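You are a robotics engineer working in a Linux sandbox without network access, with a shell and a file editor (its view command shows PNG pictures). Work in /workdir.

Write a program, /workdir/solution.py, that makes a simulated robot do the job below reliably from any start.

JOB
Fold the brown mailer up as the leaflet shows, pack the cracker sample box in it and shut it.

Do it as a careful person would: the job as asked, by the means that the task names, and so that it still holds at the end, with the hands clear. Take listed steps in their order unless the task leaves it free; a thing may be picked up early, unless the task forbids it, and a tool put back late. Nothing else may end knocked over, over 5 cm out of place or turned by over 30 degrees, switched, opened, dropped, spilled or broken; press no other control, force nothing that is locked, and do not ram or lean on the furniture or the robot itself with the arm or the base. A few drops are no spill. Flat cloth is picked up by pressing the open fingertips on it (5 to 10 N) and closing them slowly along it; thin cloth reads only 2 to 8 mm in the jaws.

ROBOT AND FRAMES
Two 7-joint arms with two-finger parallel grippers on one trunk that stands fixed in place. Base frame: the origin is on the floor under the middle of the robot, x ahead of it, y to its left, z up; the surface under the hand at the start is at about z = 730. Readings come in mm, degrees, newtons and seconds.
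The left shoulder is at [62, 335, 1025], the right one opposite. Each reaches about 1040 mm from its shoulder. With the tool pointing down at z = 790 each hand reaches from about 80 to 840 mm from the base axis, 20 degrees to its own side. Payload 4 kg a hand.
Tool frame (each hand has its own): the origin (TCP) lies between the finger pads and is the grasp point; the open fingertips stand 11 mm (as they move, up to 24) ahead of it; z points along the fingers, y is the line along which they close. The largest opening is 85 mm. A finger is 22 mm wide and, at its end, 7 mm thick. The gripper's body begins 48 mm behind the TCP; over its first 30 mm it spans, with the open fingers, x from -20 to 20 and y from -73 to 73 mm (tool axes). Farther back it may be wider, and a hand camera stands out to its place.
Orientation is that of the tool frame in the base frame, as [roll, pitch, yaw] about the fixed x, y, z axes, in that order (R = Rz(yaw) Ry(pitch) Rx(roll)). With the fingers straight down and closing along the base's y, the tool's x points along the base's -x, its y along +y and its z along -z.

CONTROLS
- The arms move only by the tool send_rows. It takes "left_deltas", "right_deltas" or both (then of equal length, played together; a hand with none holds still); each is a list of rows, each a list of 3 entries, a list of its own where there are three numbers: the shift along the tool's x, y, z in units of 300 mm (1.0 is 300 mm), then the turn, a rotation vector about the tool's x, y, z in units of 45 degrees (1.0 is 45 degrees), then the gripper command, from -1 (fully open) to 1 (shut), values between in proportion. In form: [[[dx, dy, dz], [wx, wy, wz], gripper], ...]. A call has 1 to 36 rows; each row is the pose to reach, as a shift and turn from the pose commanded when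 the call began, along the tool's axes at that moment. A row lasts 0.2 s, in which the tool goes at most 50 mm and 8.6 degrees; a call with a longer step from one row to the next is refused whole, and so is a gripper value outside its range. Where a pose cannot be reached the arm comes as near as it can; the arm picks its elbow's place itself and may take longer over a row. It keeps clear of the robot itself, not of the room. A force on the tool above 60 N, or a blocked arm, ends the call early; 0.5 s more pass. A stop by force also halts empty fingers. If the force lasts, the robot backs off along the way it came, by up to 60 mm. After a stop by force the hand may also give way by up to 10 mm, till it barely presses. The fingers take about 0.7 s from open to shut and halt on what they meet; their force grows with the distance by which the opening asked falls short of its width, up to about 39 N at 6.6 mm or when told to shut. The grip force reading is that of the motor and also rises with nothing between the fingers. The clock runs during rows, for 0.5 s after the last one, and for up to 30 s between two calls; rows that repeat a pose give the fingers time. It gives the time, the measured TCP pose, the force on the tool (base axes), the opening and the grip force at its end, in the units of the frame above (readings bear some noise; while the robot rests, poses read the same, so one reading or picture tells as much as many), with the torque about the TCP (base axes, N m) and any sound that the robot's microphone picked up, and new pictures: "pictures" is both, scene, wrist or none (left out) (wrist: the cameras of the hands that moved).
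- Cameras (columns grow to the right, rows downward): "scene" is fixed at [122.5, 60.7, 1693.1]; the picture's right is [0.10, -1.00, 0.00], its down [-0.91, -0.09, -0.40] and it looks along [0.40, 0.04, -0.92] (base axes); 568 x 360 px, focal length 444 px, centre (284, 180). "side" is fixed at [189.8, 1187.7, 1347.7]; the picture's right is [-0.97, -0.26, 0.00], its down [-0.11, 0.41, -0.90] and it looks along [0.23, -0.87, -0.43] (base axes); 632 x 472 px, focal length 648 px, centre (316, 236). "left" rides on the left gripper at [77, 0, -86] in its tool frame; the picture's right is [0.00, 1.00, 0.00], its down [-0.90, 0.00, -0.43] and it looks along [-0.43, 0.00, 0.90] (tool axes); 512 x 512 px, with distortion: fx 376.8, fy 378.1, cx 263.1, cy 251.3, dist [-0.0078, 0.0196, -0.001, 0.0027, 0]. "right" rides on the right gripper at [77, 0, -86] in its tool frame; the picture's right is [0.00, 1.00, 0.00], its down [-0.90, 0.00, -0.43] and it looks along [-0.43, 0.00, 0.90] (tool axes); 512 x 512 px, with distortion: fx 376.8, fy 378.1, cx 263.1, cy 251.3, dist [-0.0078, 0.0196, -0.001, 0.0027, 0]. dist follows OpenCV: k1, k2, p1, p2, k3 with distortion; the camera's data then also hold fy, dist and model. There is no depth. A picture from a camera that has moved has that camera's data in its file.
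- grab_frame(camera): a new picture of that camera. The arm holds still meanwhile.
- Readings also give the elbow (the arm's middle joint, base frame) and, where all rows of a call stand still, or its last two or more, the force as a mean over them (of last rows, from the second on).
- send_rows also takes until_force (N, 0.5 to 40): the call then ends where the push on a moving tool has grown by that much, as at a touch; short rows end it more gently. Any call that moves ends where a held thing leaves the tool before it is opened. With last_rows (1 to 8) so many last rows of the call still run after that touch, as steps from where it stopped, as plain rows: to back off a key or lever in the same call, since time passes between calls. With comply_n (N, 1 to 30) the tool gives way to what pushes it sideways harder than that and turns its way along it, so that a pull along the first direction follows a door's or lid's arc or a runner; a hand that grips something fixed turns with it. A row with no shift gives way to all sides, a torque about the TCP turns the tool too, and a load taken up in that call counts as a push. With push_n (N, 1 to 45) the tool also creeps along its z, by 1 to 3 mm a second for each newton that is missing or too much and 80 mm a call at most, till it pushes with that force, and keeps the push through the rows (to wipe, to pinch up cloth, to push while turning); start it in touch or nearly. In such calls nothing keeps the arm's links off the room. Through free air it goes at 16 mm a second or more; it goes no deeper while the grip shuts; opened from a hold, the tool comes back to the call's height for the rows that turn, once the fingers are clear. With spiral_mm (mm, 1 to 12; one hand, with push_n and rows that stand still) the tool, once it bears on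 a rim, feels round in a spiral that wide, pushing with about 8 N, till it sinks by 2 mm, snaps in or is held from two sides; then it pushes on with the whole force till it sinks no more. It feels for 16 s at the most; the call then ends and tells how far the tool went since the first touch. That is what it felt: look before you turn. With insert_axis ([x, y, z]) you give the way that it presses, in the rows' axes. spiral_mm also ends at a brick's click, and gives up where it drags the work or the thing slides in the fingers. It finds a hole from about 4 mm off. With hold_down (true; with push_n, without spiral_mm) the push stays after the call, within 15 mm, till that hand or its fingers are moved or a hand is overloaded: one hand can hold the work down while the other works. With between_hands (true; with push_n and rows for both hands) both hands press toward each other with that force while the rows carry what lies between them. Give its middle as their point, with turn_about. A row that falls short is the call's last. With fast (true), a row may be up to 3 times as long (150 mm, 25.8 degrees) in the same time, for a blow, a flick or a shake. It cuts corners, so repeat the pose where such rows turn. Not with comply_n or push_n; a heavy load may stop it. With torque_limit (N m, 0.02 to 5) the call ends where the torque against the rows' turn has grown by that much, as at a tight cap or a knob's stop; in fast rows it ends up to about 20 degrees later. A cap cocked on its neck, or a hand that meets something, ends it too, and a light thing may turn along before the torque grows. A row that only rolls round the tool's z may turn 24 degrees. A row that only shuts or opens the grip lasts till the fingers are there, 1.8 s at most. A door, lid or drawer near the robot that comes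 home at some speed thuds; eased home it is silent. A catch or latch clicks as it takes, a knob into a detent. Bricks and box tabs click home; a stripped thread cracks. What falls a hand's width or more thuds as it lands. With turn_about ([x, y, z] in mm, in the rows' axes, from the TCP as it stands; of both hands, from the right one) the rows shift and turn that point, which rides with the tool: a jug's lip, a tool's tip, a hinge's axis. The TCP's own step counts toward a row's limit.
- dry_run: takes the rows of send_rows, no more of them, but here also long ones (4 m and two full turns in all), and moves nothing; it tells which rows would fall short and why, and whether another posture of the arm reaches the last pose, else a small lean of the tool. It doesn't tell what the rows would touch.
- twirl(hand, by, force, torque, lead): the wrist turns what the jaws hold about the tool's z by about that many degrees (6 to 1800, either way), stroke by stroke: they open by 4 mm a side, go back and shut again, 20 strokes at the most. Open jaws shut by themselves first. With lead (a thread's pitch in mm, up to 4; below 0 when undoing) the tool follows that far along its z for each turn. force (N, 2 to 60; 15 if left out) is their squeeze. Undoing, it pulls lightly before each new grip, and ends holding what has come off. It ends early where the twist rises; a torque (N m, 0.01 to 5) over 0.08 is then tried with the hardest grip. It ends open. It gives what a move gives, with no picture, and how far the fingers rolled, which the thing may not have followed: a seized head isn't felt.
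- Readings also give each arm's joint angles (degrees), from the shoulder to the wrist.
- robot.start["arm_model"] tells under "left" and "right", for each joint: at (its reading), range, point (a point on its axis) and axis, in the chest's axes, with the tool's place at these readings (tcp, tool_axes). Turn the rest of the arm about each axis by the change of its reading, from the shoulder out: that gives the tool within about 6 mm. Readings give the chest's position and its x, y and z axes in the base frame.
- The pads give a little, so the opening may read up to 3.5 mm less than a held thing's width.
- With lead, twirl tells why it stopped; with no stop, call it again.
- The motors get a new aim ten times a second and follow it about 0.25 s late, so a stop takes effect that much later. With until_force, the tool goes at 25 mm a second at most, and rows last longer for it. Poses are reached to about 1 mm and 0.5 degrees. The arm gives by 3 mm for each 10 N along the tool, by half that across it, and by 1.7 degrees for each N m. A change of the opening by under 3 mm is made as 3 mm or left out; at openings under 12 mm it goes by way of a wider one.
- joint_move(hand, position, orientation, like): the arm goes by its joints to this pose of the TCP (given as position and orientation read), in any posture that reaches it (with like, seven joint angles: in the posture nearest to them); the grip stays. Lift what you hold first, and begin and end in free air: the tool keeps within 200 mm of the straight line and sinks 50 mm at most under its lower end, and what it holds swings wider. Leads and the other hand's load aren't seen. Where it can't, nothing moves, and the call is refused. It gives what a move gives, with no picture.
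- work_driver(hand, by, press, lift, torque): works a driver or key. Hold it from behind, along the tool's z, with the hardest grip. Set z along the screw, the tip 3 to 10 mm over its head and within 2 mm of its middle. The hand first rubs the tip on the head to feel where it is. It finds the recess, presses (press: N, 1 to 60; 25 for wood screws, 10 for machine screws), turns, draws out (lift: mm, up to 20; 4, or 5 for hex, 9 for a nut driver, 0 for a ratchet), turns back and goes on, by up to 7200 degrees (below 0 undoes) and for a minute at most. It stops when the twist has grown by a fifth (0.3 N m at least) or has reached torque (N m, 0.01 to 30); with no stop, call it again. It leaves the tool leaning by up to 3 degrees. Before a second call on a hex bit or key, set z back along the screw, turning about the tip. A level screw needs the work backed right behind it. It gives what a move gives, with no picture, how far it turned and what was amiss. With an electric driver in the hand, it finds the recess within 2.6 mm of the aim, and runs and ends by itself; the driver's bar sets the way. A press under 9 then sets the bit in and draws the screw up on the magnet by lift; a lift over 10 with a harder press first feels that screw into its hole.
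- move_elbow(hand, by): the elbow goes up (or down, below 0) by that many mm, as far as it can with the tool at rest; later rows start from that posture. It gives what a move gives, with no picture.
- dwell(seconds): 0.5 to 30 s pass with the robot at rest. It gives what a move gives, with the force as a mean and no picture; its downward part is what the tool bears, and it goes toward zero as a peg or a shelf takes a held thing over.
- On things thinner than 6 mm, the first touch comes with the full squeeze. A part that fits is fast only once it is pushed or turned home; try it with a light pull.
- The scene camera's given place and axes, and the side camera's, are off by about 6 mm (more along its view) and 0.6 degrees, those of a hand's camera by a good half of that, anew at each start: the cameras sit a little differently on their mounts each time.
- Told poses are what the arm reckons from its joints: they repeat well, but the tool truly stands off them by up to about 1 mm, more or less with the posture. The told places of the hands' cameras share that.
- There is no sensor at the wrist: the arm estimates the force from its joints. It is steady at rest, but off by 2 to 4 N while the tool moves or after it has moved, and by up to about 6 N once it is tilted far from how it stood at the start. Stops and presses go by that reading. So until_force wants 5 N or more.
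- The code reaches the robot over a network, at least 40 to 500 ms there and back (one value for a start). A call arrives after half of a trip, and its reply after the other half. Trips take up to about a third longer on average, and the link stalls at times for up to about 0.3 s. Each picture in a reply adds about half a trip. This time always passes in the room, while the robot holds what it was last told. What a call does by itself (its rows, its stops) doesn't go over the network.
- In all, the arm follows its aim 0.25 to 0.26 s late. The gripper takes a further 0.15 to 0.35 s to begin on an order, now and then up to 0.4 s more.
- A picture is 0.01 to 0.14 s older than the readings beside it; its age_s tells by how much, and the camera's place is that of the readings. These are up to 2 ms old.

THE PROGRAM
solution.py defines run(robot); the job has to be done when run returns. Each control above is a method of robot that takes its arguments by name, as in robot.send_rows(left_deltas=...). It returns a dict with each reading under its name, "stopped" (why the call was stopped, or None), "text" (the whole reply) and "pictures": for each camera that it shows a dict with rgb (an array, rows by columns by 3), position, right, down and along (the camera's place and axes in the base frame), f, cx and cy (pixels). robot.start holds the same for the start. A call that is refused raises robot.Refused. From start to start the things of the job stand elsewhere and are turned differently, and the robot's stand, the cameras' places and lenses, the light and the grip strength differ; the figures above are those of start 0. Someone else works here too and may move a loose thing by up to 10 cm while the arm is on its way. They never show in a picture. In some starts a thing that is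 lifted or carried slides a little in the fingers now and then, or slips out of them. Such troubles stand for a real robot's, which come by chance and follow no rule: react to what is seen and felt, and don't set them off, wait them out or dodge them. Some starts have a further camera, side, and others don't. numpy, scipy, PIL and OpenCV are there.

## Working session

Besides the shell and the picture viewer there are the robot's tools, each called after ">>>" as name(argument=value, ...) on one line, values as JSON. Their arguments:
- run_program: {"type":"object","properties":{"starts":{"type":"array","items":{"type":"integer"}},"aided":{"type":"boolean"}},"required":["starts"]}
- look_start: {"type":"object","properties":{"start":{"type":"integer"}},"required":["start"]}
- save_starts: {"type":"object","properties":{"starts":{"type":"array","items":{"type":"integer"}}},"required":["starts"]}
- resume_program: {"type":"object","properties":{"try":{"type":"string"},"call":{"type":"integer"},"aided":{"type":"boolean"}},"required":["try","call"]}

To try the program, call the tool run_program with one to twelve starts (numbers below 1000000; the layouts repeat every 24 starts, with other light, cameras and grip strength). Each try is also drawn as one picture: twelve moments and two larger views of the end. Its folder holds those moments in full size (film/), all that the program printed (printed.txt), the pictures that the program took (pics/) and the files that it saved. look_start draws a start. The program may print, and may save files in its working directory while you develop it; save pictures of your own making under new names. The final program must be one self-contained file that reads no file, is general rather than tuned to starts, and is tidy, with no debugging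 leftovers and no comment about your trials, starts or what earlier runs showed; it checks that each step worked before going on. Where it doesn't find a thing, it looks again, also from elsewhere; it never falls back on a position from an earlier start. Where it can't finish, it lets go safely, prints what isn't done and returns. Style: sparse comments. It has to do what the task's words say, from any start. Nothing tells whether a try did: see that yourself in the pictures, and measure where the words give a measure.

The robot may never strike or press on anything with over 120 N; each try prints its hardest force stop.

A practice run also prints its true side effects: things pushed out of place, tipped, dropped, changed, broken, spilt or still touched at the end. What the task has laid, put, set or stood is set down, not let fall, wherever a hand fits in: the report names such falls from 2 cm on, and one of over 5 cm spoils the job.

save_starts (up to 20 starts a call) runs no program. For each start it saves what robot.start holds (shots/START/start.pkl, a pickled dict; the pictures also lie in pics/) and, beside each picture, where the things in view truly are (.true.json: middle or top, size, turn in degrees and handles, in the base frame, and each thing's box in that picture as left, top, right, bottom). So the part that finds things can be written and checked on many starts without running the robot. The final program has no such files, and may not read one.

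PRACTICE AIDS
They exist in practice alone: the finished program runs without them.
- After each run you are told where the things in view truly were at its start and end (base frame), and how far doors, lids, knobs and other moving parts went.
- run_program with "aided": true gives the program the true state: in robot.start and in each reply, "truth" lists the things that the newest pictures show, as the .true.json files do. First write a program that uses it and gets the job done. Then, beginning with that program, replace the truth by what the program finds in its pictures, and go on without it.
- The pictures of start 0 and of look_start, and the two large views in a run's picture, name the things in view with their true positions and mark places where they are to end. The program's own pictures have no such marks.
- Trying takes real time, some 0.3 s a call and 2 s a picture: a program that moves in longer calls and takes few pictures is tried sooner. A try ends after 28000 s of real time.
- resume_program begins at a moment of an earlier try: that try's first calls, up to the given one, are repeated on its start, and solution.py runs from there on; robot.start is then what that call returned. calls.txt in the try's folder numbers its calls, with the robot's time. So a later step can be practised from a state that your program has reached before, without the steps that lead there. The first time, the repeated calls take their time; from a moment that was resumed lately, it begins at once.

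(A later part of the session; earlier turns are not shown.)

```bash
cd /workdir && cat dev/model.py dev/sight.py dev/fit.py
```

```text
def card_panels():
    """name: (parent, point on the crease, bearing away from the crease, outline), all on the flat blank."""
    def box(x0, x1, y0, y1):
        return [(x0, y0), (x1, y0), (x1, y1), (x0, y1)]

    tuck = [(82, 234.1), (82, 264), (76, 276), (62, 281.5)]
    panels = {'floor': (None, (0, 0), 0, box(-98.3, 98.3, -61.4, 61.4)),
              'front': ('floor', (0, -61.4), -90, box(-95, 95, -114.5, -61.4)),
              'back': ('floor', (0, 61.4), 90, box(-95, 95, 61.4, 114.1)),
              'lid': ('back', (0, 114.1), 90, box(-87, 87, 114.1, 234.1)),
              'tuck': ('lid', (0, 234.1), 90, tuck + [(-x, y) for x, y in tuck[::-1]])}
    ear = [(95, 63.5), (152.5, 63.5), (152.5, 97), (128, 110), (95, 113)]
    for s, side in SIDES.items():
        half = {'front ear': ('front', 95, [(x, -y) for x, y in ear]),
                'back ear': ('back', 95, ear),
                'wing': ('lid', 87, [(87, 116), (101, 123.5), (113, 135.5), (123, 151.5), (131, 168), (131, 213), (87, 228)]),
                'outer': ('floor', 98.3, box(98.3, 151.3, -61.4, 61.4)),
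                'top': (f'{side} outer', 151.3, box(151.3, 158.2, -58.5, 58.5)),
                'inner': (f'{side} top', 158.2, [(158.2, -58.5), (209.5, -56), (209.5, 56), (158.2, 58.5)]),
                'front tab': (f'{side} inner', 209.5, box(209.5, 211.6, -43, -22)),
                'back tab': (f'{side} inner', 209.5, box(209.5, 211.6, 22, 43))}
        for name, (parent, crease, outline) in half.items():
            panels[f'{side} {name}'] = (parent, (s * crease, 0), 90 - 90 * s, [(s * x, y) for x, y in outline])
    return {name: (parent, np.array([*at, CARD / 2]), heading(away - 90), np.c_[outline, np.full(len(outline), CARD / 2)])
            for name, (parent, at, away, outline) in panels.items()}


def card_edges():
    """Rows of panel number, point and direction along all panel edges."""
    rows = []
    for i, (_, _, _, outline) in enumerate(PANELS.values()):
        for a, b in zip(outline, np.roll(outline, -1, 0)):
            n = int(np.linalg.norm(b - a) / 6)
            rows += [[i, *(a + (b - a) * (k + 0.5) / n), *unit(b - a)] for k in range(n)]
    return np.array(rows)


CARD = 2.6
SIDES = {1: 'right', -1: 'left'}
PANELS = card_panels()
EDGES = card_edges()
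CORNERS = np.array([[i, x, y, z] for i, panel in enumerate(PANELS.values()) for x, y, _ in panel[3] for z in (0, CARD)])


class Mailer:
    """The jointed card: x, y and yaw of its floor, and the angle of each crease."""

    def __init__(self, values):
        self.values = dict.fromkeys(PANELS, 0.0) | values
        self.frame = Frame(self['x'], self['y'], self['yaw'])
        placed = {None: (self.frame.R, self.frame.o)}
        for name, (parent, at, axis, _) in PANELS.items():
            R, t = placed[parent]
            turned = R @ spin(axis, self[name]) if self[name] else R
            placed[name] = turned, t + (R - turned) @ at
        self.R, self.t = (np.array([placed[name][k] for name in PANELS]) for k in (0, 1))

    def __getitem__(self, name):
        return self.values[name]

    def changed(self, values):
        return Mailer(self.values | values)

    def place(self, panel, points):
        return np.einsum('...ij,...j->...i', self.R[panel], points) + self.t[panel]

    def corners(self, name):
        return self.place(list(PANELS).index(name), PANELS[name][3])

    def rim(self, rows=slice(None), face=0.0):
        return self.place(EDGES[rows, 0].astype(int), EDGES[rows, 1:4] + np.multiply.outer(face, CARD / 2 * UP))

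    def silhouette(self, view):
        mask = np.zeros(view.warmth.shape, np.uint8)
        corners = self.place(CORNERS[:, 0].astype(int), CORNERS[:, 1:])
        pixels = np.round(view.project(corners) * 16).astype(np.int32)
        for i in range(len(PANELS)):
            cv2.fillConvexPoly(mask, cv2.convexHull(pixels[CORNERS[:, 0] == i]), 1, shift=4)
        return mask


class View:
    """A picture as log colour channels; mount corrects the camera's told place and axes."""

    def __init__(self, name, picture, mount):
        self.name, self.mount = name, mount
        self.position = np.array(picture['position'])
        self.axes = np.array([picture[key] for key in ('right', 'down', 'along')])
        self.focal, self.centre = np.array([picture['f'], picture.get('fy', picture['f'])]), np.array([picture['cx'], picture['cy']])
        self.lens = picture.get('dist', [0.0] * 5)
        rgb = cv2.GaussianBlur(np.float32(picture['rgb']), (0, 0), 0.8)
        self.brown, light = rgb @ np.float32([2, -1, -1]), np.log(rgb + 8)
        self.warmth, self.green, self.bright = (light @ np.float32(mix) for mix in ([2, -1, -1], [-1, 2, -1], [1 / 3] * 3))
        self.card = np.float32(np.interp(self.warmth, [0.25, 0.65, 1.3, 1.5], [-1, 1, 1, -1]))
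        self.red = np.float32(np.interp(-self.green, [0.1, 0.5], [0, 1]))
        lit = np.clip((self.bright - 3.9) / 0.4, 0, 1)
        self.ink = np.clip(self.warmth - cv2.medianBlur(np.uint8(np.clip(self.warmth * 100 + 100, 0, 255)), 61) / np.float32(100) + 1, 0, 0.25) * 4 * lit
        self.plain = np.where(self.warmth > 0.5, 0, np.interp(self.green, [0.15, 0.4], [1, -2]) * lit + lit - 1).astype(np.float32)

    def project(self, points):
        q = ((points - self.position) @ self.axes.T - self.mount[:3]) @ cv2.Rodrigues(np.radians(self.mount[3:]))[0]
        x, y = (np.clip(q[..., k] / np.maximum(q[..., 2], 1), -20, 20) for k in (0, 1))
        k1, k2, p1, p2, k3 = self.lens
        r = np.minimum(x * x + y * y, 1.2)
        radial = 1 + r * (k1 + r * (k2 + r * k3)) + 2 * (p1 * y + p2 * x)
        return np.stack([x * radial + p2 * r, y * radial + p1 * r], -1) * self.focal + self.centre

    def at(self, channel, pixels):
        return cv2.remap(getattr(self, channel), np.float32(pixels), None, cv2.INTER_LINEAR, borderValue=np.nan)


def ground(centre, half, cell):
    offsets = np.arange(-half, half + 1, cell)
    return np.stack(np.meshgrid(centre[0] + offsets, centre[1] + offsets, TABLE, indexing='ij'), -1)[:, :, 0]


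def overhead(views, channel, grid):
    layers = np.array([view.at(channel, view.project(grid)) for view in views])
    return np.nansum(layers, 0) / np.maximum(np.isfinite(layers).sum(0), 1).astype(np.float32)


def search(views, channel, points, weights, grid, yaws, allowed=True):
    """The frame at which the weighted points best match the channel, and the score there."""
    cell, levels = grid[1, 0, 0] - grid[0, 0, 0], np.round(points[:, 2] / 4) * 4
    pad, n = int(np.hypot(points[:, 0], points[:, 1]).max() / cell) + 1, len(grid)
    maps = {z: np.pad(overhead(views, channel, grid + z * UP), pad) for z in set(levels)}
    best = None, -np.inf
    for yaw in yaws:
        score = np.where(allowed, np.zeros((n, n), np.float32), -1000)
        for (i, j, _), z, weight in zip(np.round(points @ spin(UP, yaw).T / cell).astype(int) + pad, levels, np.float32(weights)):
            score += weight * maps[z][i:i + n, j:j + n]
        if score.max() > best[1]:
            best = Frame(*grid.reshape(-1, 3)[score.argmax(), :2], yaw), score.max()
    return best[0], best[1] / np.abs(weights).sum()


def search_mailer(views, mailer, grid, yaws):
    """The place where these views show card at the mailer's panels and none on the table beside them."""
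    card = np.vstack([mailer.place(i, 0.4 * outline.mean(0) + 0.6 * outline) for i, (_, _, _, outline) in enumerate(PANELS.values())
                      if np.ptp(outline[:, 0]) > 20] + [mailer.rim(slice(None, None, 12))])
    around = ground(mailer.frame.o, 340, 20).reshape(-1, 3)
    beside = around[np.abs(np.linalg.norm((around[:, None] - mailer.rim())[..., :2], axis=-1).min(1) - 25) < 10]
    beside = beside[np.linalg.norm((beside[:, None] - card)[..., :2], axis=-1).min(1) > 30]
    frame, score = search(views, 'card', mailer.frame.local(np.vstack([card, beside])), np.r_[[1] * len(card), [-1] * len(beside)], grid, yaws)
    return mailer.changed({'x': frame.o[0], 'y': frame.o[1], 'yaw': frame.yaw}), score


def viewpoint(hand, target, swing=0.0, roll=0.0):
    """A pose high above the table, on the hand's own side, whose camera looks at target."""
    R = spin(heading(-90), np.interp(target[0], [420, 700], [0, 20])) @ attitude(hand.side * (90 + swing), 12)
    along = R @ unit([-0.43, 0, 0.9])
    R = spin(along, hand.side * roll) @ R
    tips = R @ [-77, 0, 100]
    camera = target + along * (TABLE + 310 - tips[2] - target[2]) / along[2]
    return Pose(camera + R @ [-77, 0, 86], R, 85.0)


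def edge_marks(view, mailer, reach):
    """Where the picture shows the card's outline near the model's: edge rows, faces, normals and pixels."""
    rim = mailer.rim()
    middle = view.project(rim)
    along = view.project(mailer.place(EDGES[:, 0].astype(int), EDGES[:, 1:4] + EDGES[:, 4:])) - middle
    normals = along[:, ::-1] * [1, -1] / (np.linalg.norm(along, axis=1, keepdims=True) + 1e-9)
    mask = mailer.silhouette(view)
    covered = [cv2.remap(mask, np.float32(middle[:, None] + s * np.c_[[3, 4, 5, 7]] * normals[:, None]), None, cv2.INTER_NEAREST).any(1)
               for s in (1, -1)]
    normals *= np.where(covered[0], -1, 1)[:, None]
    faces = np.sign(((view.project(mailer.rim(face=1.0)) - middle) * normals).sum(1))
    steps = np.arange(-reach - 2, reach + 2.1, 0.5)
    pixels = view.project(mailer.rim(face=faces))[:, None] + steps[:, None] * normals[:, None]
    warmth = view.at('warmth', pixels)
    inner, outer = warmth[:, :-8], warmth[:, 8:]
    brown = view.at('brown', pixels)
    drop = np.nan_to_num((brown[:, 2:-6] - brown[:, 6:-2]) * (inner - outer > 0.3) * (inner > 0.4) * (inner < 1.3))
    best, rows = drop.argmax(1), np.arange(len(rim))
    window = brown[rows[:, None], best[:, None] + np.arange(9)]
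    share = np.clip((window - window[:, -1:]) / np.maximum(window[:, :1] - window[:, -1:], 1e-3), 0, 1)
    found = pixels[rows, best] + normals * (share.sum(1, keepdims=True) - 0.5) / 2
    good = (covered[0] != covered[1]) & (drop.max(1) > 3)
    return rows[good], faces[good], normals[good], found[good]


def fit(views, mailer, creases=(), mounts=(), reaches=(8, 4, 3)):
    """Fits the mailer's place, these creases and these camera mounts to the outline; also counts the marks that agree."""
    names, first = ['x', 'y', 'yaw', *creases], mailer
    for reach in reaches:
        marks = [edge_marks(view, mailer, reach) for view in views]

        def errors(values):
            trial = mailer.changed(dict(zip(names, values)))
            for mount, value in zip(mounts, values[len(names):].reshape(-1, 6)):
                mount[:] = value
            priors = [[(trial[name] - first[name]) / 20 for name in names]] + [mount / [2, 2, 2, 0.2, 0.2, 0.2] for mount in mounts]
            return np.concatenate([((view.project(trial.rim(rows, faces)) - found) * normals).sum(1)
                                   for view, (rows, faces, normals, found) in zip(views, marks)] + priors)

        values = np.concatenate([[mailer[name] for name in names], *mounts])
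        values = least_squares(errors, values, loss='cauchy', f_scale=reach / 4, x_scale='jac', max_nfev=15, ftol=1e-4).x
        agreeing = np.sum(np.abs(errors(values)[:-len(values)]) < 1.5)
        mailer = mailer.changed(dict(zip(names, values)))
    return mailer, agreeing


def find(views, channel, points, weights, grid, allowed=True):
    frame, _ = search(views, channel, points, weights, grid, range(0, 360, 5), allowed)
    return search(views, channel, points, weights, ground(frame.o, 1.5 * np.abs(points[:, :2]).max(), 2), frame.yaw + np.arange(-6, 7))


def find_leaflet(views):
    """The leaflet's stand, known by its three rows of brown drawings on pale paper."""
    marks = []
    for x in (-133, 0, 133):
        for z in (43, 118, 191):
            marks += [(x + dx, z + dz, 1) for dx, dz in ((-16, 0), (16, 0), (0, -9), (0, 9))]
            marks += [(x + dx, z + dz, -1) for dx in (-58, 58) for dz in (-28, 28)]
    x, z, weights = np.array(marks, float).T
    return find(views, 'ink', np.c_[x, 0.53 * z - 96, z], weights, ground((700, 0), 800, 8))


def find_crackers(views, grid, allowed):
    """The clear box, known by its off-centre red label and the pink crackers beside that."""
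    marks = [(x, y, 28, 1) for x in (-4, 6, 15, 24, 34) for y in (-24, -12, 0, 12, 24)]
    marks += [(x, y, 12, 1) for x in (-2, 15, 32) for y in (-27, 27)]
    marks += [(x, y, 20, 1) for x in (-38, -30, -22) for y in (-10, 0, 10)]
    marks += [(x, y, 28, -1) for x in (-4, 6, 15, 24, 34) for y in (-31, 31)]
    marks += [(x, y, 28, -1) for x in (-11, 41) for y in (-24, -18, 18, 24)]
    marks += [(x, y, 20, -1) for x in (-30, 15, 60) for y in (-52, 52)] + [(x, y, 20, -1) for x in (-68, 62) for y in (-10, 0, 10)]
    marks = np.array(marks, float)
    return find(views, 'red', marks[:, :3], marks[:, 3], grid, allowed)


def find_table(views, inside):
    """The table's edges around a point on it, as rows of outward normal and offset."""
    cell, n = 8, 85
    plain, best = overhead(views, 'plain', ground(inside, n * cell, cell)), (0, [])
    near = np.hypot(*np.mgrid[-n + 2:n - 1, -n:n + 1]) < n - 3
    for yaw in np.arange(0, 90, 1.0):
        edges, total = [], 0
        for outward in yaw + np.arange(0, 360, 90):
            turned = cv2.warpAffine(plain, cv2.getRotationMatrix2D((n, n), -outward, 1), plain.shape)
            length = cell * (np.clip(turned[:-4] - turned[4:] - 0.5, 0, 1) * near).sum(1)[n - 2:]
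            if length.max() > 200:
                edges.append([*heading(outward), heading(outward) @ inside + cell * length.argmax()])
                total += length.max()
        best = max(best, (total, edges))
    return np.array(best[1]).reshape(-1, 4)
```

```bash
cd /workdir && cat dev/skills.py
```

```text
# Each fold is a list of moves for a working and a holding hand, in the frame of the mailer's floor:
# x to its right, y toward the lid, z above the table. The creases spring back, so all are bent far past square.
WORK, HOLD = 0, 1
GRASP_HEIGHT, GRASP_GAP = 25.0, 51.0
RIGHT = np.array([1.0, 0.0, 0.0])
Move = namedtuple('Move', 'role poses step wait expect')


def work(*poses, step=25, wait=0.0, expect=None):
    return Move(WORK, poses, step, wait, expect)


def hold(*poses, step=25, wait=0.0, expect=None):
    return Move(HOLD, poses, step, wait, expect)


def flipped(moves, *roles):
    """The same moves with these hands rolled by half a turn."""
    return [move._replace(poses=[pose._replace(R=pose.R * [-1, -1, 1]) for pose in move.poses]) if move.role in roles else move
            for move in moves]


def raised(pose, height, gap=None):
    return Pose(pose.p + height * UP, pose.R, gap or pose.gap)


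def tool(back, camera):
    return np.column_stack([camera, np.cross(camera, back), -back])


def lid_axes(mailer=None, rise=None):
    """Hinge of the lid, the way along it and its inward normal."""
    back = 90 if mailer is None else mailer['back']
    rise = 180 - back - mailer['lid'] if rise is None else rise
    return np.array([0, 61.4 + 52.7 * cos(back), 54]), np.array([0, -cos(rise), sin(rise)]), np.array([0, -sin(rise), -cos(rise)])


def floor_held(moves, x, y, toward, lean, gap, force):
    def at(z, push=None):
        return tip([x, y, z], attitude(toward, lean), gap, (11, 0), push)

    return [hold(at(75)), hold(at(12), step=35), hold(at(CARD), at(CARD, -force * UP), step=8), *moves, hold(at(10), at(75))]


def front_held(moves, s):
    def at(z, gap):
        return tip([s * 38, -61.4, z], attitude(90 - 90 * s, 35), gap)

    return [hold(at(80, 30)), hold(at(34, 30)), hold(at(34, 0), expect='card'), *moves, hold(at(34, 30)), hold(at(80, 30))]


def fold_front(mailer, effort):
    def before(y, z, lean=-3, force=None, x=0):
        return tip([x, y, z], attitude(-90, lean), 40, (-11, 0), force)

    def edge(angle, push, down=0):
        return before(-61.4 - 53 * cos(angle), 53 * sin(angle), force=push * np.array([0, cos(angle), -sin(angle)]) - down * UP)

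    def face(angle, push=0):
        return before(-61.4 - 40 * cos(angle) - 1.3 * sin(angle), 1.3 + 40 * sin(angle) - 1.3 * cos(angle), lean,
                      push * np.array([0, sin(angle), cos(angle)]), -18 * cos(toward))

    push = 23 * effort
    for toward, roles in product((90, 0, 180), ((), (WORK,), (HOLD,), (WORK, HOLD))):
        moves, lean = [], 0 if toward == 90 and WORK not in roles else 28
        if mailer['front'] < 22:
            moves += [work(before(-125, 40), before(-124, 12)), work(before(-123, 5), before(-120, 0, force=-4 * UP), step=8),
                      work(edge(0, push - 2, 8), step=6, wait=0.2),
                      work(*[edge(a, push) for a in (4, 8, 14, 20, 26, 32)], *[edge(a, 18) for a in (40, 48, 56, 64, 70)], step=7, wait=0.6)]
        moves += [work(before(-125, 50), before(-122, 11, lean)),
                  work(before(-105, 13, lean), *[face(a, 8) for a in (50, 70, 90, 110, 130)], face(142, 16), face(153, 22), step=12, wait=4),
                  work(face(130), face(100), face(60), before(-105, 75, lean))]
        yield flipped(floor_held(moves, 0, 40, toward, 45, 30, 40 * effort), *roles)


def lift_lid(mailer, effort):
    def edge(curl, push, down=0):
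        angles, lengths = curl * np.array([0.25, 1.25, 1.35]), np.array([52.7, 120, 48])
        return tip([0, 61.4 + lengths @ cos(angles), lengths @ sin(angles)], R, 40, lead,
                   -push * np.array([0, cos(angles[2]), sin(angles[2])]) - down * UP)

    R, lead, push = attitude(90, -3), (-11, 0), 16 * effort
    moves = [work(tip([0, 292, 40], R, 40, lead)),
             work(tip([0, 290, 5], R, 40, lead), tip([0, 287, 0], R, 40, lead, -4 * UP), step=10),
             work(edge(0, push, 8), edge(0, push, 8), *[edge(a, push) for a in (1.5, 3, 6, 10)], step=8),
             work(*[edge(a, 12) for a in (20, 30, 40, 48)], step=20, wait=1),
             work(tip([0, 250, 175], R, 40, lead), step=45)]
    for roles in ((), (WORK,), (HOLD,)):
        yield flipped(floor_held(moves, 0, -25, -90, 15, 85, 32 * effort), *roles)


def fold_back(mailer, effort):
    def fork(out, rise, gap, lean=52, hinge=114.1, pull=0):
        way = np.array([0, cos(rise), sin(rise)])
        return tip([0, hinge, 1.3] + out * way, attitude(camera, lean, 90), gap, force=pull * way)

    def under(y, z, force=None):
        return tip([0, y, z], attitude(camera, 38, 90), 0, (0, 10 * cos(camera)), force)

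    def face(angle, push):
        return under(61.4 + 38 * cos(angle) + 1.3 * sin(angle), 1.3 + 38 * sin(angle) - 1.3 * cos(angle), push * np.array([0, -sin(angle), cos(angle)]))

    for camera in (0, 180):
        moves = []
        if mailer['back'] < 25:
            moves += [work(fork(205, 30, 85), fork(148, 27, 85)),
                      work(fork(140, 30, 40), fork(134, 32, 0), step=5, wait=1, expect='card'),
                      work(*[fork(186.7, a, 0, max(87 - a, -3), 61.4, 7) for a in range(35, 96, 10)], step=20, wait=1),
                      work(*[fork(186.7, a, 0, 87 - a, 61.4) for a in (85, 75, 65, 58)], step=35),
                      work(fork(186.7, 58, 0, 29, 61.4)._replace(gap=50)),
                      work(fork(240, 56, 50, 34, 61.4), fork(260, 40, 0, 38, 61.4), step=45)]
        moves += [work(under(260, 80), under(230, 28), under(130, 28), step=45),
                  work(*[face(a, np.interp(a, [90, 110, 140, 153], [4, 10, 17, 26])) for a in (50, 70, 90, 110, 125, 140, 153)], step=9, wait=5),
                  work(face(110, 0), face(80, 0), under(160, 40), under(260, 60))]
        yield floor_held(moves, 0, -25, -90, 15, 85, 32 * effort)


def fold_ears(mailer, effort, s):
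    def behind(angle, end, z=20):
        return tip([s * (95 + 35 * cos(angle) + 15 * sin(angle)), end * (65 - 35 * sin(angle) + 15 * cos(angle)), z], R)

    out = 90 - 90 * s
    R, moves = attitude(out, 25, out - 30 * s), []
    for end, name in ((-1, 'front'), (1, 'back')):
        angle = mailer[f'{SIDES[s]} {name} ear']
        if angle < 50:
            moves += [work(tip([s * 185, end * 115, 75 if not moves else 20], R), tip([s * 185, end * 115, 20], R), tip([s * 128, end * 112, 20], R), step=40)]
        else:
            moves += [work(tip([s * 165, end * 60, 75 if not moves else 20], R), tip([s * 165, end * 60, 20], R), step=40)]
        moves += [work(*[behind(a, end) for a in (-20, 10, 40, 70, 95, 120, 135, 153) if a > min(angle, 80) - 45], step=18, wait=3),
                  work(behind(120, end), behind(90, end), behind(60, end), tip([s * 185, end * 20, 20], R), step=45)]
    moves += [work(tip([s * 185, 20, 75], R), step=45)]
    for roles in ((), (WORK,), (HOLD,)):
        yield flipped(floor_held(moves, -s * 20, 0, 180 - out, 25, 30, 25), *roles)


def fold_side(mailer, effort, s):
    def leant(outward, forward=0):
        return spin([0, s, 0], outward) @ attitude(90, forward, -90)

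    def outside(x, z, force=None):
        return tip([s * x, 0, z], leant(5), 45, (0, s * 22.5), force)

    def edge(angle, push, down=0):
        return outside(151.3 + 58.2 * cos(angle), 58.2 * sin(angle), -push * np.array([s * cos(angle), 0, sin(angle)]) - down * UP)

    def near(x, z, gap, forward=0):
        return tip([s * x, 25, z], leant(40, forward), gap, (-11, -s * gap / 2))

    def far(z, gap, outward, forward):
        return tip([s * 100, 25, z], leant(outward, forward), gap, (-11, s * gap / 2))

    def astride(z, gap, down=0):
        return tip([s * 95, 25, z], leant(0, 52), gap, (-11, 0), -down * UP)

    side, push, moves = SIDES[s], 21 * effort, []
    if mailer.frame.local(mailer.corners(f'{side} inner'))[:, 2].max() < 22:
        moves += [work(outside(222, 40)),
                  work(outside(219, 5), outside(216, 0, -4 * UP), step=10),
                  work(edge(0, push, 8), edge(0, push, 8), *[edge(a, push) for a in (4, 8, 14, 22, 30, 40, 50, 60, 70)], step=8, wait=1),
                  work(outside(228, 45), near(226, 16, 0), step=45)]
    moves += [work(near(226, 16, 0), near(192, 16, 0), near(178, 52, 0), near(152, 74, 0), near(130, 80, 0), step=15),
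              work(near(112, 65, 44), near(98, 65, 44, 5), near(86, 65, 44, 10), step=10),
              work(near(74, 62, 44, 15), near(66, 59, 44, 20), step=10)]
    moves += [work(far(*shape), step=5, wait=0.2) for shape in ((33, 44, 27, 35), (34, 40, 14, 45), (34, 33, 0, 52), (26, 24, 0, 52), (18, 15, 0, 52))]
    moves += [work(astride(17, 8), wait=1),
              work(*[astride(11, 8, force) for force in (10, 20, 25, 30, 35, 40, 45)], step=2, wait=0.6, expect='click'),
              work(astride(14, 8)), work(astride(14, 8)._replace(gap=30)), work(astride(80, 30))]
    yield floor_held(moves, 0, 0, 90 + 90 * s, 25, 30, 36 * effort)
    yield flipped(floor_held(moves, 0, 0, 90 + 90 * s, 42, 30, 36 * effort), HOLD)


def fold_wing(mailer, effort, s):
    def pinch(angle, gap, back=0):
        out = s * RIGHT * cos(angle) + inward * sin(angle)
        away = cos(50) * up + sin(50) * out
        return tip(hinge + 87 * s * RIGHT + 84 * up + 32 * out + back * away, tool(away, sin(50) * up - cos(50) * out), gap)

    def fork(x, gap, behind=3):
        return tip(hinge + x * s * RIGHT + 76 * up + (gap / 2 - behind) * inward,
                   tool(cos(70) * up + sin(70) * s * RIGHT, sin(70) * up - cos(70) * s * RIGHT), gap)

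    (hinge, up, inward), start, moves = lid_axes(mailer), mailer[f'{SIDES[s]} wing'], []
    if start < 50:
        moves += [work(pinch(start, 60, 45), pinch(start, 60)), work(pinch(start, 0), wait=0.6, expect='card'),
                  work(*[pinch(a, 0) for a in np.linspace(start, 108, 15)], wait=2),
                  work(*[pinch(a, 0) for a in np.linspace(100, 62, 6)]),
                  work(pinch(62, 0)._replace(gap=30)), work(pinch(62, 30, 60), fork(165, 30, 12))]
    moves += [work(fork(150, 30, 12), fork(110, 30, 10), fork(98, 40, 9), fork(88, 44, 8), fork(78, 42, 7), step=10),
              work(fork(72, 36), fork(64, 28), step=8), work(fork(61, 18, 2), fork(60, 11, 1.3), step=4, wait=4),
              work(fork(66, 30), fork(80, 44), fork(110, 44), fork(150, 44), step=10)]
    for roles in ((), (HOLD,)):
        yield flipped(front_held(moves, -s), *roles)


def fold_tuck(mailer, effort):
    def pinch(angle, gap, back=0):
        out = up * cos(angle) + inward * sin(angle)
        return tip(hinge + 40 * s * RIGHT + 120 * up + (28 + back) * out,
                   tool(cos(50) * out + sin(50) * s * RIGHT, sin(50) * out - cos(50) * s * RIGHT), gap)

    (hinge, up, inward), start = lid_axes(mailer), mailer['tuck']
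    for s in SIDES:
        moves = [work(pinch(start, 60, 45), pinch(start, 60)), work(pinch(start, 0), wait=0.6, expect='card'),
                 work(*[pinch(a, 0) for a in np.linspace(start, 100, 14)], wait=3),
                 work(*[pinch(a, 0) for a in np.linspace(92, 60, 5)]),
                 work(pinch(60, 0)._replace(gap=30)), work(pinch(60, 30, 50))]
        for roles in ((), (HOLD,)):
            yield flipped(front_held(moves, -s), *roles)


def shut_lid(mailer, effort):
    def fork(gap, back=0, down=0):
        return tip([30 * cos(camera), -57.4 - back * sin(50), 41.4 + back * cos(50)], attitude(camera, 50, -90), gap, force=-down * UP)

    def lid(rise, along, lean):
        hinge, up, inward = lid_axes(rise=rise)
        return tip(hinge + along * up - 1.3 * inward, attitude(0, lean, 90), 85, (0, 49 if rise > lean else 42.5))

    def behind(y, z):
        return tip([0, y, z], attitude(0), 85, (0, 49))

    def push(y, z):
        return tip([0, y, z], attitude(-90, 8), 50, (-11, 0))

    for camera in (0, 180):
        moves = [hold(fork(50, 60)), work(behind(185, 130)), hold(fork(50)), hold(fork(16), wait=0.4), hold(fork(16, 0, 6)),
                 work(behind(120, 135), lid(100, 98, 0), lid(85, 95, 0), step=20),
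                 work(lid(70, 90, 10), lid(60, 85, 20), lid(50, 80, 30), lid(45, 78, 35), lid(36, 76, 42), step=10, wait=4),
                 hold(fork(16)), hold(fork(40), wait=0.4), hold(fork(40, 70)), work(lid(32, 76, 39)),
                 hold(push(-125, 66), push(-95, 66)), hold(push(-85, 66), push(-75, 62), push(-55, 62), push(-55, 58), step=6),
                 work(*[lid(a, 78, a + 7) for a in (27, 22, 18, 15)], step=4), hold(push(-110, 75), step=45),
                 work(*[lid(a, 80, a + 7) for a in (8, 3, 0, -2, -4)], step=4, wait=3), work(raised(lid(-4, 80, 3), 60), step=15)]
        yield moves
        yield flipped(moves, WORK)


def lay_in(mailer, effort):
    for camera in (0, 180):
        yield set_down(Pose(np.array([0, 0, GRASP_HEIGHT + CARD]), attitude(camera), GRASP_GAP), 66)


def pick_up(pose):
    return [work(raised(pose, 70, 85)), work(raised(pose, 0, 85)), work(pose, wait=0.4, expect='crackers')]


def set_down(pose, height):
    return [work(raised(pose, height), expect='crackers'), work(pose, step=10, expect='ground'),
            work(raised(pose, 0, 64)), work(raised(pose, 70, 64))]


def handles(mailer):
    """Where to take the mailer to slide it: by the front wall once that stands, else by pressing on the floor."""
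    if mailer['front'] > 60:
        return [tip([0, -61.4, 16], attitude(camera)) for camera in (0, 180)]
    return [tip([0, 15, CARD], attitude(camera), 85, force=-12 * UP) for camera in (0, 90, 180, 270)]


def slide(handle, spots):
    run, gap = [Frame(*spot).carry(handle) for spot in spots], max(handle.gap, 32)
    return [work(raised(run[0], 62, gap)), work(raised(run[0], 3, gap)), work(run[0], step=3, wait=0.4, expect=None if handle.gap else 'card'),
            work(*run, step=20, wait=0.4), work(raised(run[-1], 0, gap), wait=0.4), work(raised(run[-1], 62, gap))]
```

```bash
cd /workdir && cat dev/plan.py
```

```text
# Balls that cover a hand: x, y, distance behind the TCP, radius.
HAND_BALLS = np.array([[0, 0, -10, 22], [0, 25, 20, 28], [0, -25, 20, 28], [0, 46, 68, 32], [0, -46, 68, 32], [72, 0, 105, 34],
                       [-20, 0, 110, 40], [35, 0, 150, 56], [0, 0, 225, 60], [0, 0, 309, 75]], float)
Plan = namedtuple('Plan', 'strain spot moves hands route')


def strain(value, fine, limit):
    """0 where the value is fine, 1 at its limit, and steeply more beyond."""
    return np.maximum((value - fine) / (limit - fine), 0) ** 3


def turned(spots, vectors):
    c, s = cos(spots[..., 2:]), sin(spots[..., 2:])
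    x, y, z = np.asarray(vectors).T
    return np.stack([c * x - s * y, s * x + c * y, z + 0 * c], -1)


def placed(spots, points):
    """Points of the mailer's frame as they stand at each spot (x, y, yaw)."""
    return turned(spots, points) + (spots * [1, 1, 0] + TABLE * UP)[..., None, :]


def between(a, b, count):
    change = b - a
    change[..., 2] = wrap(change[..., 2])
    return a[..., None, :] + np.linspace(0, 1, count)[:, None] * change[..., None, :]


def travel(a, b):
    return np.hypot(np.linalg.norm((b - a)[..., :2], axis=-1), 2 * wrap((b - a)[..., 2]))


def turns(mailer, step):
    """The yaws that the mailer can be given: it turns only by its front wall."""
    return range(-180, 180, step) if mailer['front'] > 60 else [mailer.frame.yaw]


def hand_balls(poses):
    return np.array([pose.p + (HAND_BALLS[:, :3] * [1, 1, -1]) @ pose.R.T for pose in poses])


class Room:
    """What is known of the table and the things on it, and where on it each fold can be made."""

    def __init__(self, hands, edges, leaflet, crackers):
        self.hands, self.edges, self.leaflet, self.crackers = hands, edges, leaflet, crackers

    def with_crackers(self, crackers):
        return Room(self.hands, self.edges, self.leaflet, crackers)

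    def inland(self, points):
        return (self.edges[:, 3] - points @ self.edges[:, :3].T).min(-1, initial=1000)

    def off_leaflet(self, points):
        """The distance from the leaflet's stand and from the back of the table behind it."""
        x, y, z = np.moveaxis(self.leaflet.local(points), -1, 0)
        stand = np.maximum.reduce([np.abs(x) - 210, z - 265, 0.47 * z - 0.88 * (y + 96)])
        return np.minimum(stand, 125 - y - 0.15 * np.abs(x))

    def off_crackers(self, points):
        return (np.abs(self.crackers.local(points)) - [55, 27, 28]).max(-1)

    def clearance(self, points):
        return np.minimum(self.off_leaflet(points), self.off_crackers(points) if self.crackers else np.inf)

    def passes(self, path):
        room = (self.off_leaflet(hand_balls(path)) - HAND_BALLS[:, 3]).min(1)
        return room.min() >= min(15, room[0], room[-1]) - 2

    def crowding(self, mailer, spots):
        """The strain of having the mailer at these spots."""
        rim = placed(spots, mailer.frame.local(mailer.rim(slice(None, None, 7))))
        return (strain(self.clearance(rim).min(-1), 35, 8) + strain(self.inland(placed(spots, PANELS['floor'][3])).min(-1), 25, -10)
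                + strain(self.inland(rim).min(-1), 0, -160))

    def reaching(self, hand, spots, poses):
        """The strain of going through these poses of the mailer's frame, for each run of spots."""
        def runs(values):
            return values.reshape(len(spots), -1, 3)

        p, R = np.array([pose.p for pose in poses]), np.array([pose.R for pose in poses])
        wrist, forearm, bend, roll = hand.posture(runs(placed(spots, p)), runs(turned(spots, R[..., 0])), runs(turned(spots, R[..., 2])))
        reach = np.linalg.norm(wrist - hand.shoulder, axis=-1)
        total = (strain(reach.max(1), 630, 725) + strain(reach.min(1), 350, 250) + strain(bend.max(1), 92, 120)
                 + strain(np.abs(roll).max(1), 115, 180) + strain(wrist[..., 0].min(1), 260, 130))
        pressed = [pose.p for pose in poses if pose.force is not None and pose.force[2] < -35]
        if pressed:
            total += strain(np.linalg.norm(runs(placed(spots, pressed)) - hand.shoulder, axis=-1).max(1), 730, 880)
        near = total < 3
        room = self.clearance(placed(spots[near], np.vstack(hand_balls(poses)))) - np.tile(HAND_BALLS[:, 3], len(poses))
        total[near] += strain(room.min((1, 2)), 40, 5)
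        return total, np.concatenate([wrist, wrist - 160 * forearm], 1)

    def posing(self, hand, poses):
        """The strain of going through these poses of the base frame."""
        return self.with_crackers(None).reaching(hand, np.zeros((1, 1, 3)), [raised(pose, -TABLE) for pose in poses])[0][0]

    def hovering(self, hand, pose):
        """The strain of waiting at this pose: well off the leaflet and the wall, and with the elbow not right above the shoulder."""
        balls = hand_balls([pose])[0]
        return (self.posing(hand, [pose]) + strain((self.off_leaflet(balls) - HAND_BALLS[:, 3]).min(), 160, 40)
                + strain(np.linalg.norm(balls[-1] - hand.shoulder - UPPER_ARM * UP), 400, 270))

    def lookout(self, hand, target):
        poses = [viewpoint(hand, target, *turn) for turn in ((0, 0), (-20, 0), (20, 0), (-20, -15), (10, 35), (40, 25), (-20, 70))]
        return poses[np.argmin([self.hovering(hand, pose) + 0.03 * k for k, pose in enumerate(poses)])]

    def refuge(self, hand, points):
        """A pose in which this hand leaves the other room to work at these points."""
        limit = max(hand.side * point[1] for point in points)
        poses = [tip([x, hand.side * (limit + aside), TABLE + 300], attitude(hand.side * 90, 5), 85)
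                 for x in (260, 320, 390, 460) for aside in (340, 290, 240, 190)]
        return min(poses, key=lambda pose: self.hovering(hand, pose) + strain(hand.side * pose.p[1] - limit, 330, 170))

    def effort(self, spots, moves, hands):
        total, arms = 0, []
        for role, hand in enumerate(hands):
            poses = []
            for pose in (pose for move in moves if move.role == role for pose in move.poses):
                holding = role == HOLD and pose.force is not None
                if not poses or holding or np.linalg.norm(pose.p - poses[-1].p) + 200 * np.linalg.norm(pose.R - poses[-1].R) > 35:
                    poses.append(pose)
            if poses:
                cost, arm = self.reaching(hand, spots[:, None], poses)
                total, arms = total + cost, arms + [arm]
        if len(arms) == 2:
            near = total < 3
            a, b = (arm[near] for arm in arms)
            total[near] += strain(np.linalg.norm(a[:, :, None] - b[:, None], axis=-1).min((1, 2)), 200, 130)
            total[near] += strain(hands[0].side * (a[..., 1].mean(1) - b[..., 1].mean(1)), 280, 80)
        soles = [pose.p + s * 30 * pose.R[:, 1] for move in moves for pose in move.poses for s in (1, -1)
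                 if pose.p[2] < 24 and pose.force is not None and pose.force[2] < -3 and move.role == WORK]
        if soles:
            total += strain(self.inland(placed(spots, soles)).min(-1), 25, -3)
        return total

    def options(self, spots, variants, workers):
        """For each spot the least strain of any variant with any worker, and which that is."""
        ways = [(moves, (hand, *(other for other in self.hands if other is not hand))) for moves in variants for hand in workers]
        costs = np.array([self.effort(spots, *way) + 0.004 * k for k, way in enumerate(ways)])
        return costs.min(0), [ways[k] for k in costs.argmin(0)]

    def lattice(self, cell, yaws):
        spots = np.array(list(product(range(250, 800, cell), range(-450, 500, cell), yaws)), float)
        centres = spots * [1, 1, 0] + TABLE * UP
        return spots[(self.inland(centres) > 60) & (self.clearance(centres) > 80)]

    def route(self, mailer, goal):
        """The strain and the legs (hand, grip, spots) of sliding the mailer to goal."""
        here = mailer.frame.spot
        vias = np.vstack([between(here, goal, 5)[1:4], self.lattice(50, turns(mailer, 20))])
        detour = (travel(here, vias) + travel(vias, goal) - travel(here, goal)) / 1000
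        vias, detour = vias[np.argsort(detour)[:500]], np.sort(detour)[:500]
        legs = between(here, vias, 7), between(vias, goal, 7)
        whole = np.concatenate(legs, 1)
        base = detour + np.maximum(self.crowding(mailer, whole).max(1) - self.crowding(mailer, here), 0)
        grips = list(product(self.hands, handles(mailer)))
        both, first, second = (np.array([self.reaching(hand, run, [grip])[0] for hand, grip in grips]) for run in (whole, *legs))
        single, double = base + both.min(0), base + np.maximum(first.min(0), second.min(0)) + 0.3
        if single.min() <= double.min():
            k = single.argmin()
            return single[k], [(*grips[both[:, k].argmin()], [vias[k], goal])]
        k = double.argmin()
        return double[k], [(*grips[first[:, k].argmin()], [vias[k]]), (*grips[second[:, k].argmin()], [goal])]

    def plan(self, mailer, variants, later, workers, shunned=()):
        """Where and how to make a fold: as the mailer lies if that goes well, else at a spot that also suits the later ones."""
        def shunning(spots):
            return sum(travel(spots, spot) < 30 for spot in shunned)

        here = mailer.frame.spot
        (cost,), (way,) = self.options(here[None], variants, workers)
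        best = Plan(cost + shunning(here), here, *way, [])
        if best.strain < 0.35:
            return best
        spots = self.lattice(30, turns(mailer, 10))
        crowding = self.crowding(mailer, spots) + shunning(spots)
        spots, crowding = spots[crowding < 1], crowding[crowding < 1]
        costs, ways = self.options(spots, variants, workers)
        short = np.argsort(costs + crowding + travel(here, spots) / 4000)[:400]
        rank, worst = (costs + crowding + travel(here, spots) / 4000)[short], 0
        for others in later:
            worst = np.maximum(worst, self.options(spots[short], others, self.hands)[0])
            rank += np.minimum(worst, 0.4) / 4
        for k in short[np.argsort(rank)[[k for k in (0, 3, 8, 20, 50) if k < len(short)]]]:
            cost, route = self.route(mailer, spots[k])
            best = min(best, Plan(costs[k] + crowding[k] + cost ** 2 + 0.15, spots[k], *ways[k], route), key=lambda plan: plan.strain)
            if cost < 0.4:
                break
        return best

    def picking(self, hand, spots):
        """The strain of holding the cracker box along each run of spots."""
        free = self.with_crackers(None)
        return np.min([free.reaching(hand, spots, [Pose(GRASP_HEIGHT * UP, attitude(camera), 85)])[0] for camera in (0, 180)], 0)

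    def pickers(self):
        costs = [self.picking(hand, self.crackers.spot[None, None])[0] for hand in self.hands]
        return [hand for hand, cost in zip(self.hands, costs) if cost < min(costs) + 0.3]

    def asides(self, mailer):
        """Scattered places on the fringe of the work for the cracker box, each with its strain and the hand to take it there."""
        here, rim, chosen = self.crackers.spot, mailer.rim(), []
        spots = self.with_crackers(None).lattice(20, self.leaflet.yaw + np.array([0, 90]))
        spots = spots[self.inland(placed(spots, list(product((-55, 55), (-27, 27), [0])))).min(1) > 25]
        for spot in sorted(spots, key=lambda spot: -np.hypot(spot[0] - 560, spot[1])):
            if any(np.linalg.norm((spot - other)[:2]) < 120 for other in chosen):
                continue
            spot[2] = here[2] + wrap(2 * (spot[2] - here[2])) / 2
            run = between(here, spot, 10)
            cost, hand = min(((self.picking(hand, run[None])[0], hand) for hand in self.hands), key=lambda option: option[0])
            lid = min(self.with_crackers(Frame(*stop)).off_crackers(rim[rim[:, 2] > TABLE + 60]).min(initial=99) for stop in run[1:])
            if cost < 0.5 and lid > 60 and self.with_crackers(Frame(*spot)).off_crackers(rim).min() > 35:
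                chosen.append(spot)
                yield cost / 2 + travel(here, spot) / 2500, Frame(*spot), hand

    def carrying(self, mailer, goal, hand):
        """The moves that take the cracker box to goal; into the mailer they go round its lid."""
        x, y, _ = mailer.frame.local(self.crackers.o)
        packing, options = goal is mailer.frame, []
        vias = [[np.copysign(max(abs(x), 230), x), depth, 0] for depth in (y, 0)] if packing and y > 0 else []
        stops = np.array([self.crackers.o, *map(mailer.frame.point, vias), goal.o])
        shares = np.r_[0, np.linalg.norm(np.diff(stops, axis=0), axis=1).cumsum()]
        rim = mailer.rim()
        crossed = rim[np.linalg.norm((rim[:, None] - np.linspace(stops[0], stops[-1]))[..., :2], axis=-1).min(1) < 90]
        floor, height = CARD * packing, min(crossed[:, 2].max(initial=TABLE) - TABLE + 12, 66)
        for camera, turn in product((0, 180), wrap(goal.yaw - self.crackers.yaw + np.array([0, 180]))):
            run = [Pose(stop + GRASP_HEIGHT * UP, attitude(self.crackers.yaw + camera + turn * share), GRASP_GAP)
                   for stop, share in zip(stops, shares / shares[-1])]
            cost = self.posing(hand, hand.line(run, start=run[0])) + abs(turn) / 1000
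            options.append((cost, [*pick_up(run[0]), work(*[raised(pose, floor + height) for pose in run[:-1]], expect='crackers'),
                                   *set_down(raised(run[-1], floor), height)]))
        return min(options, key=lambda option: option[0])[1]
```

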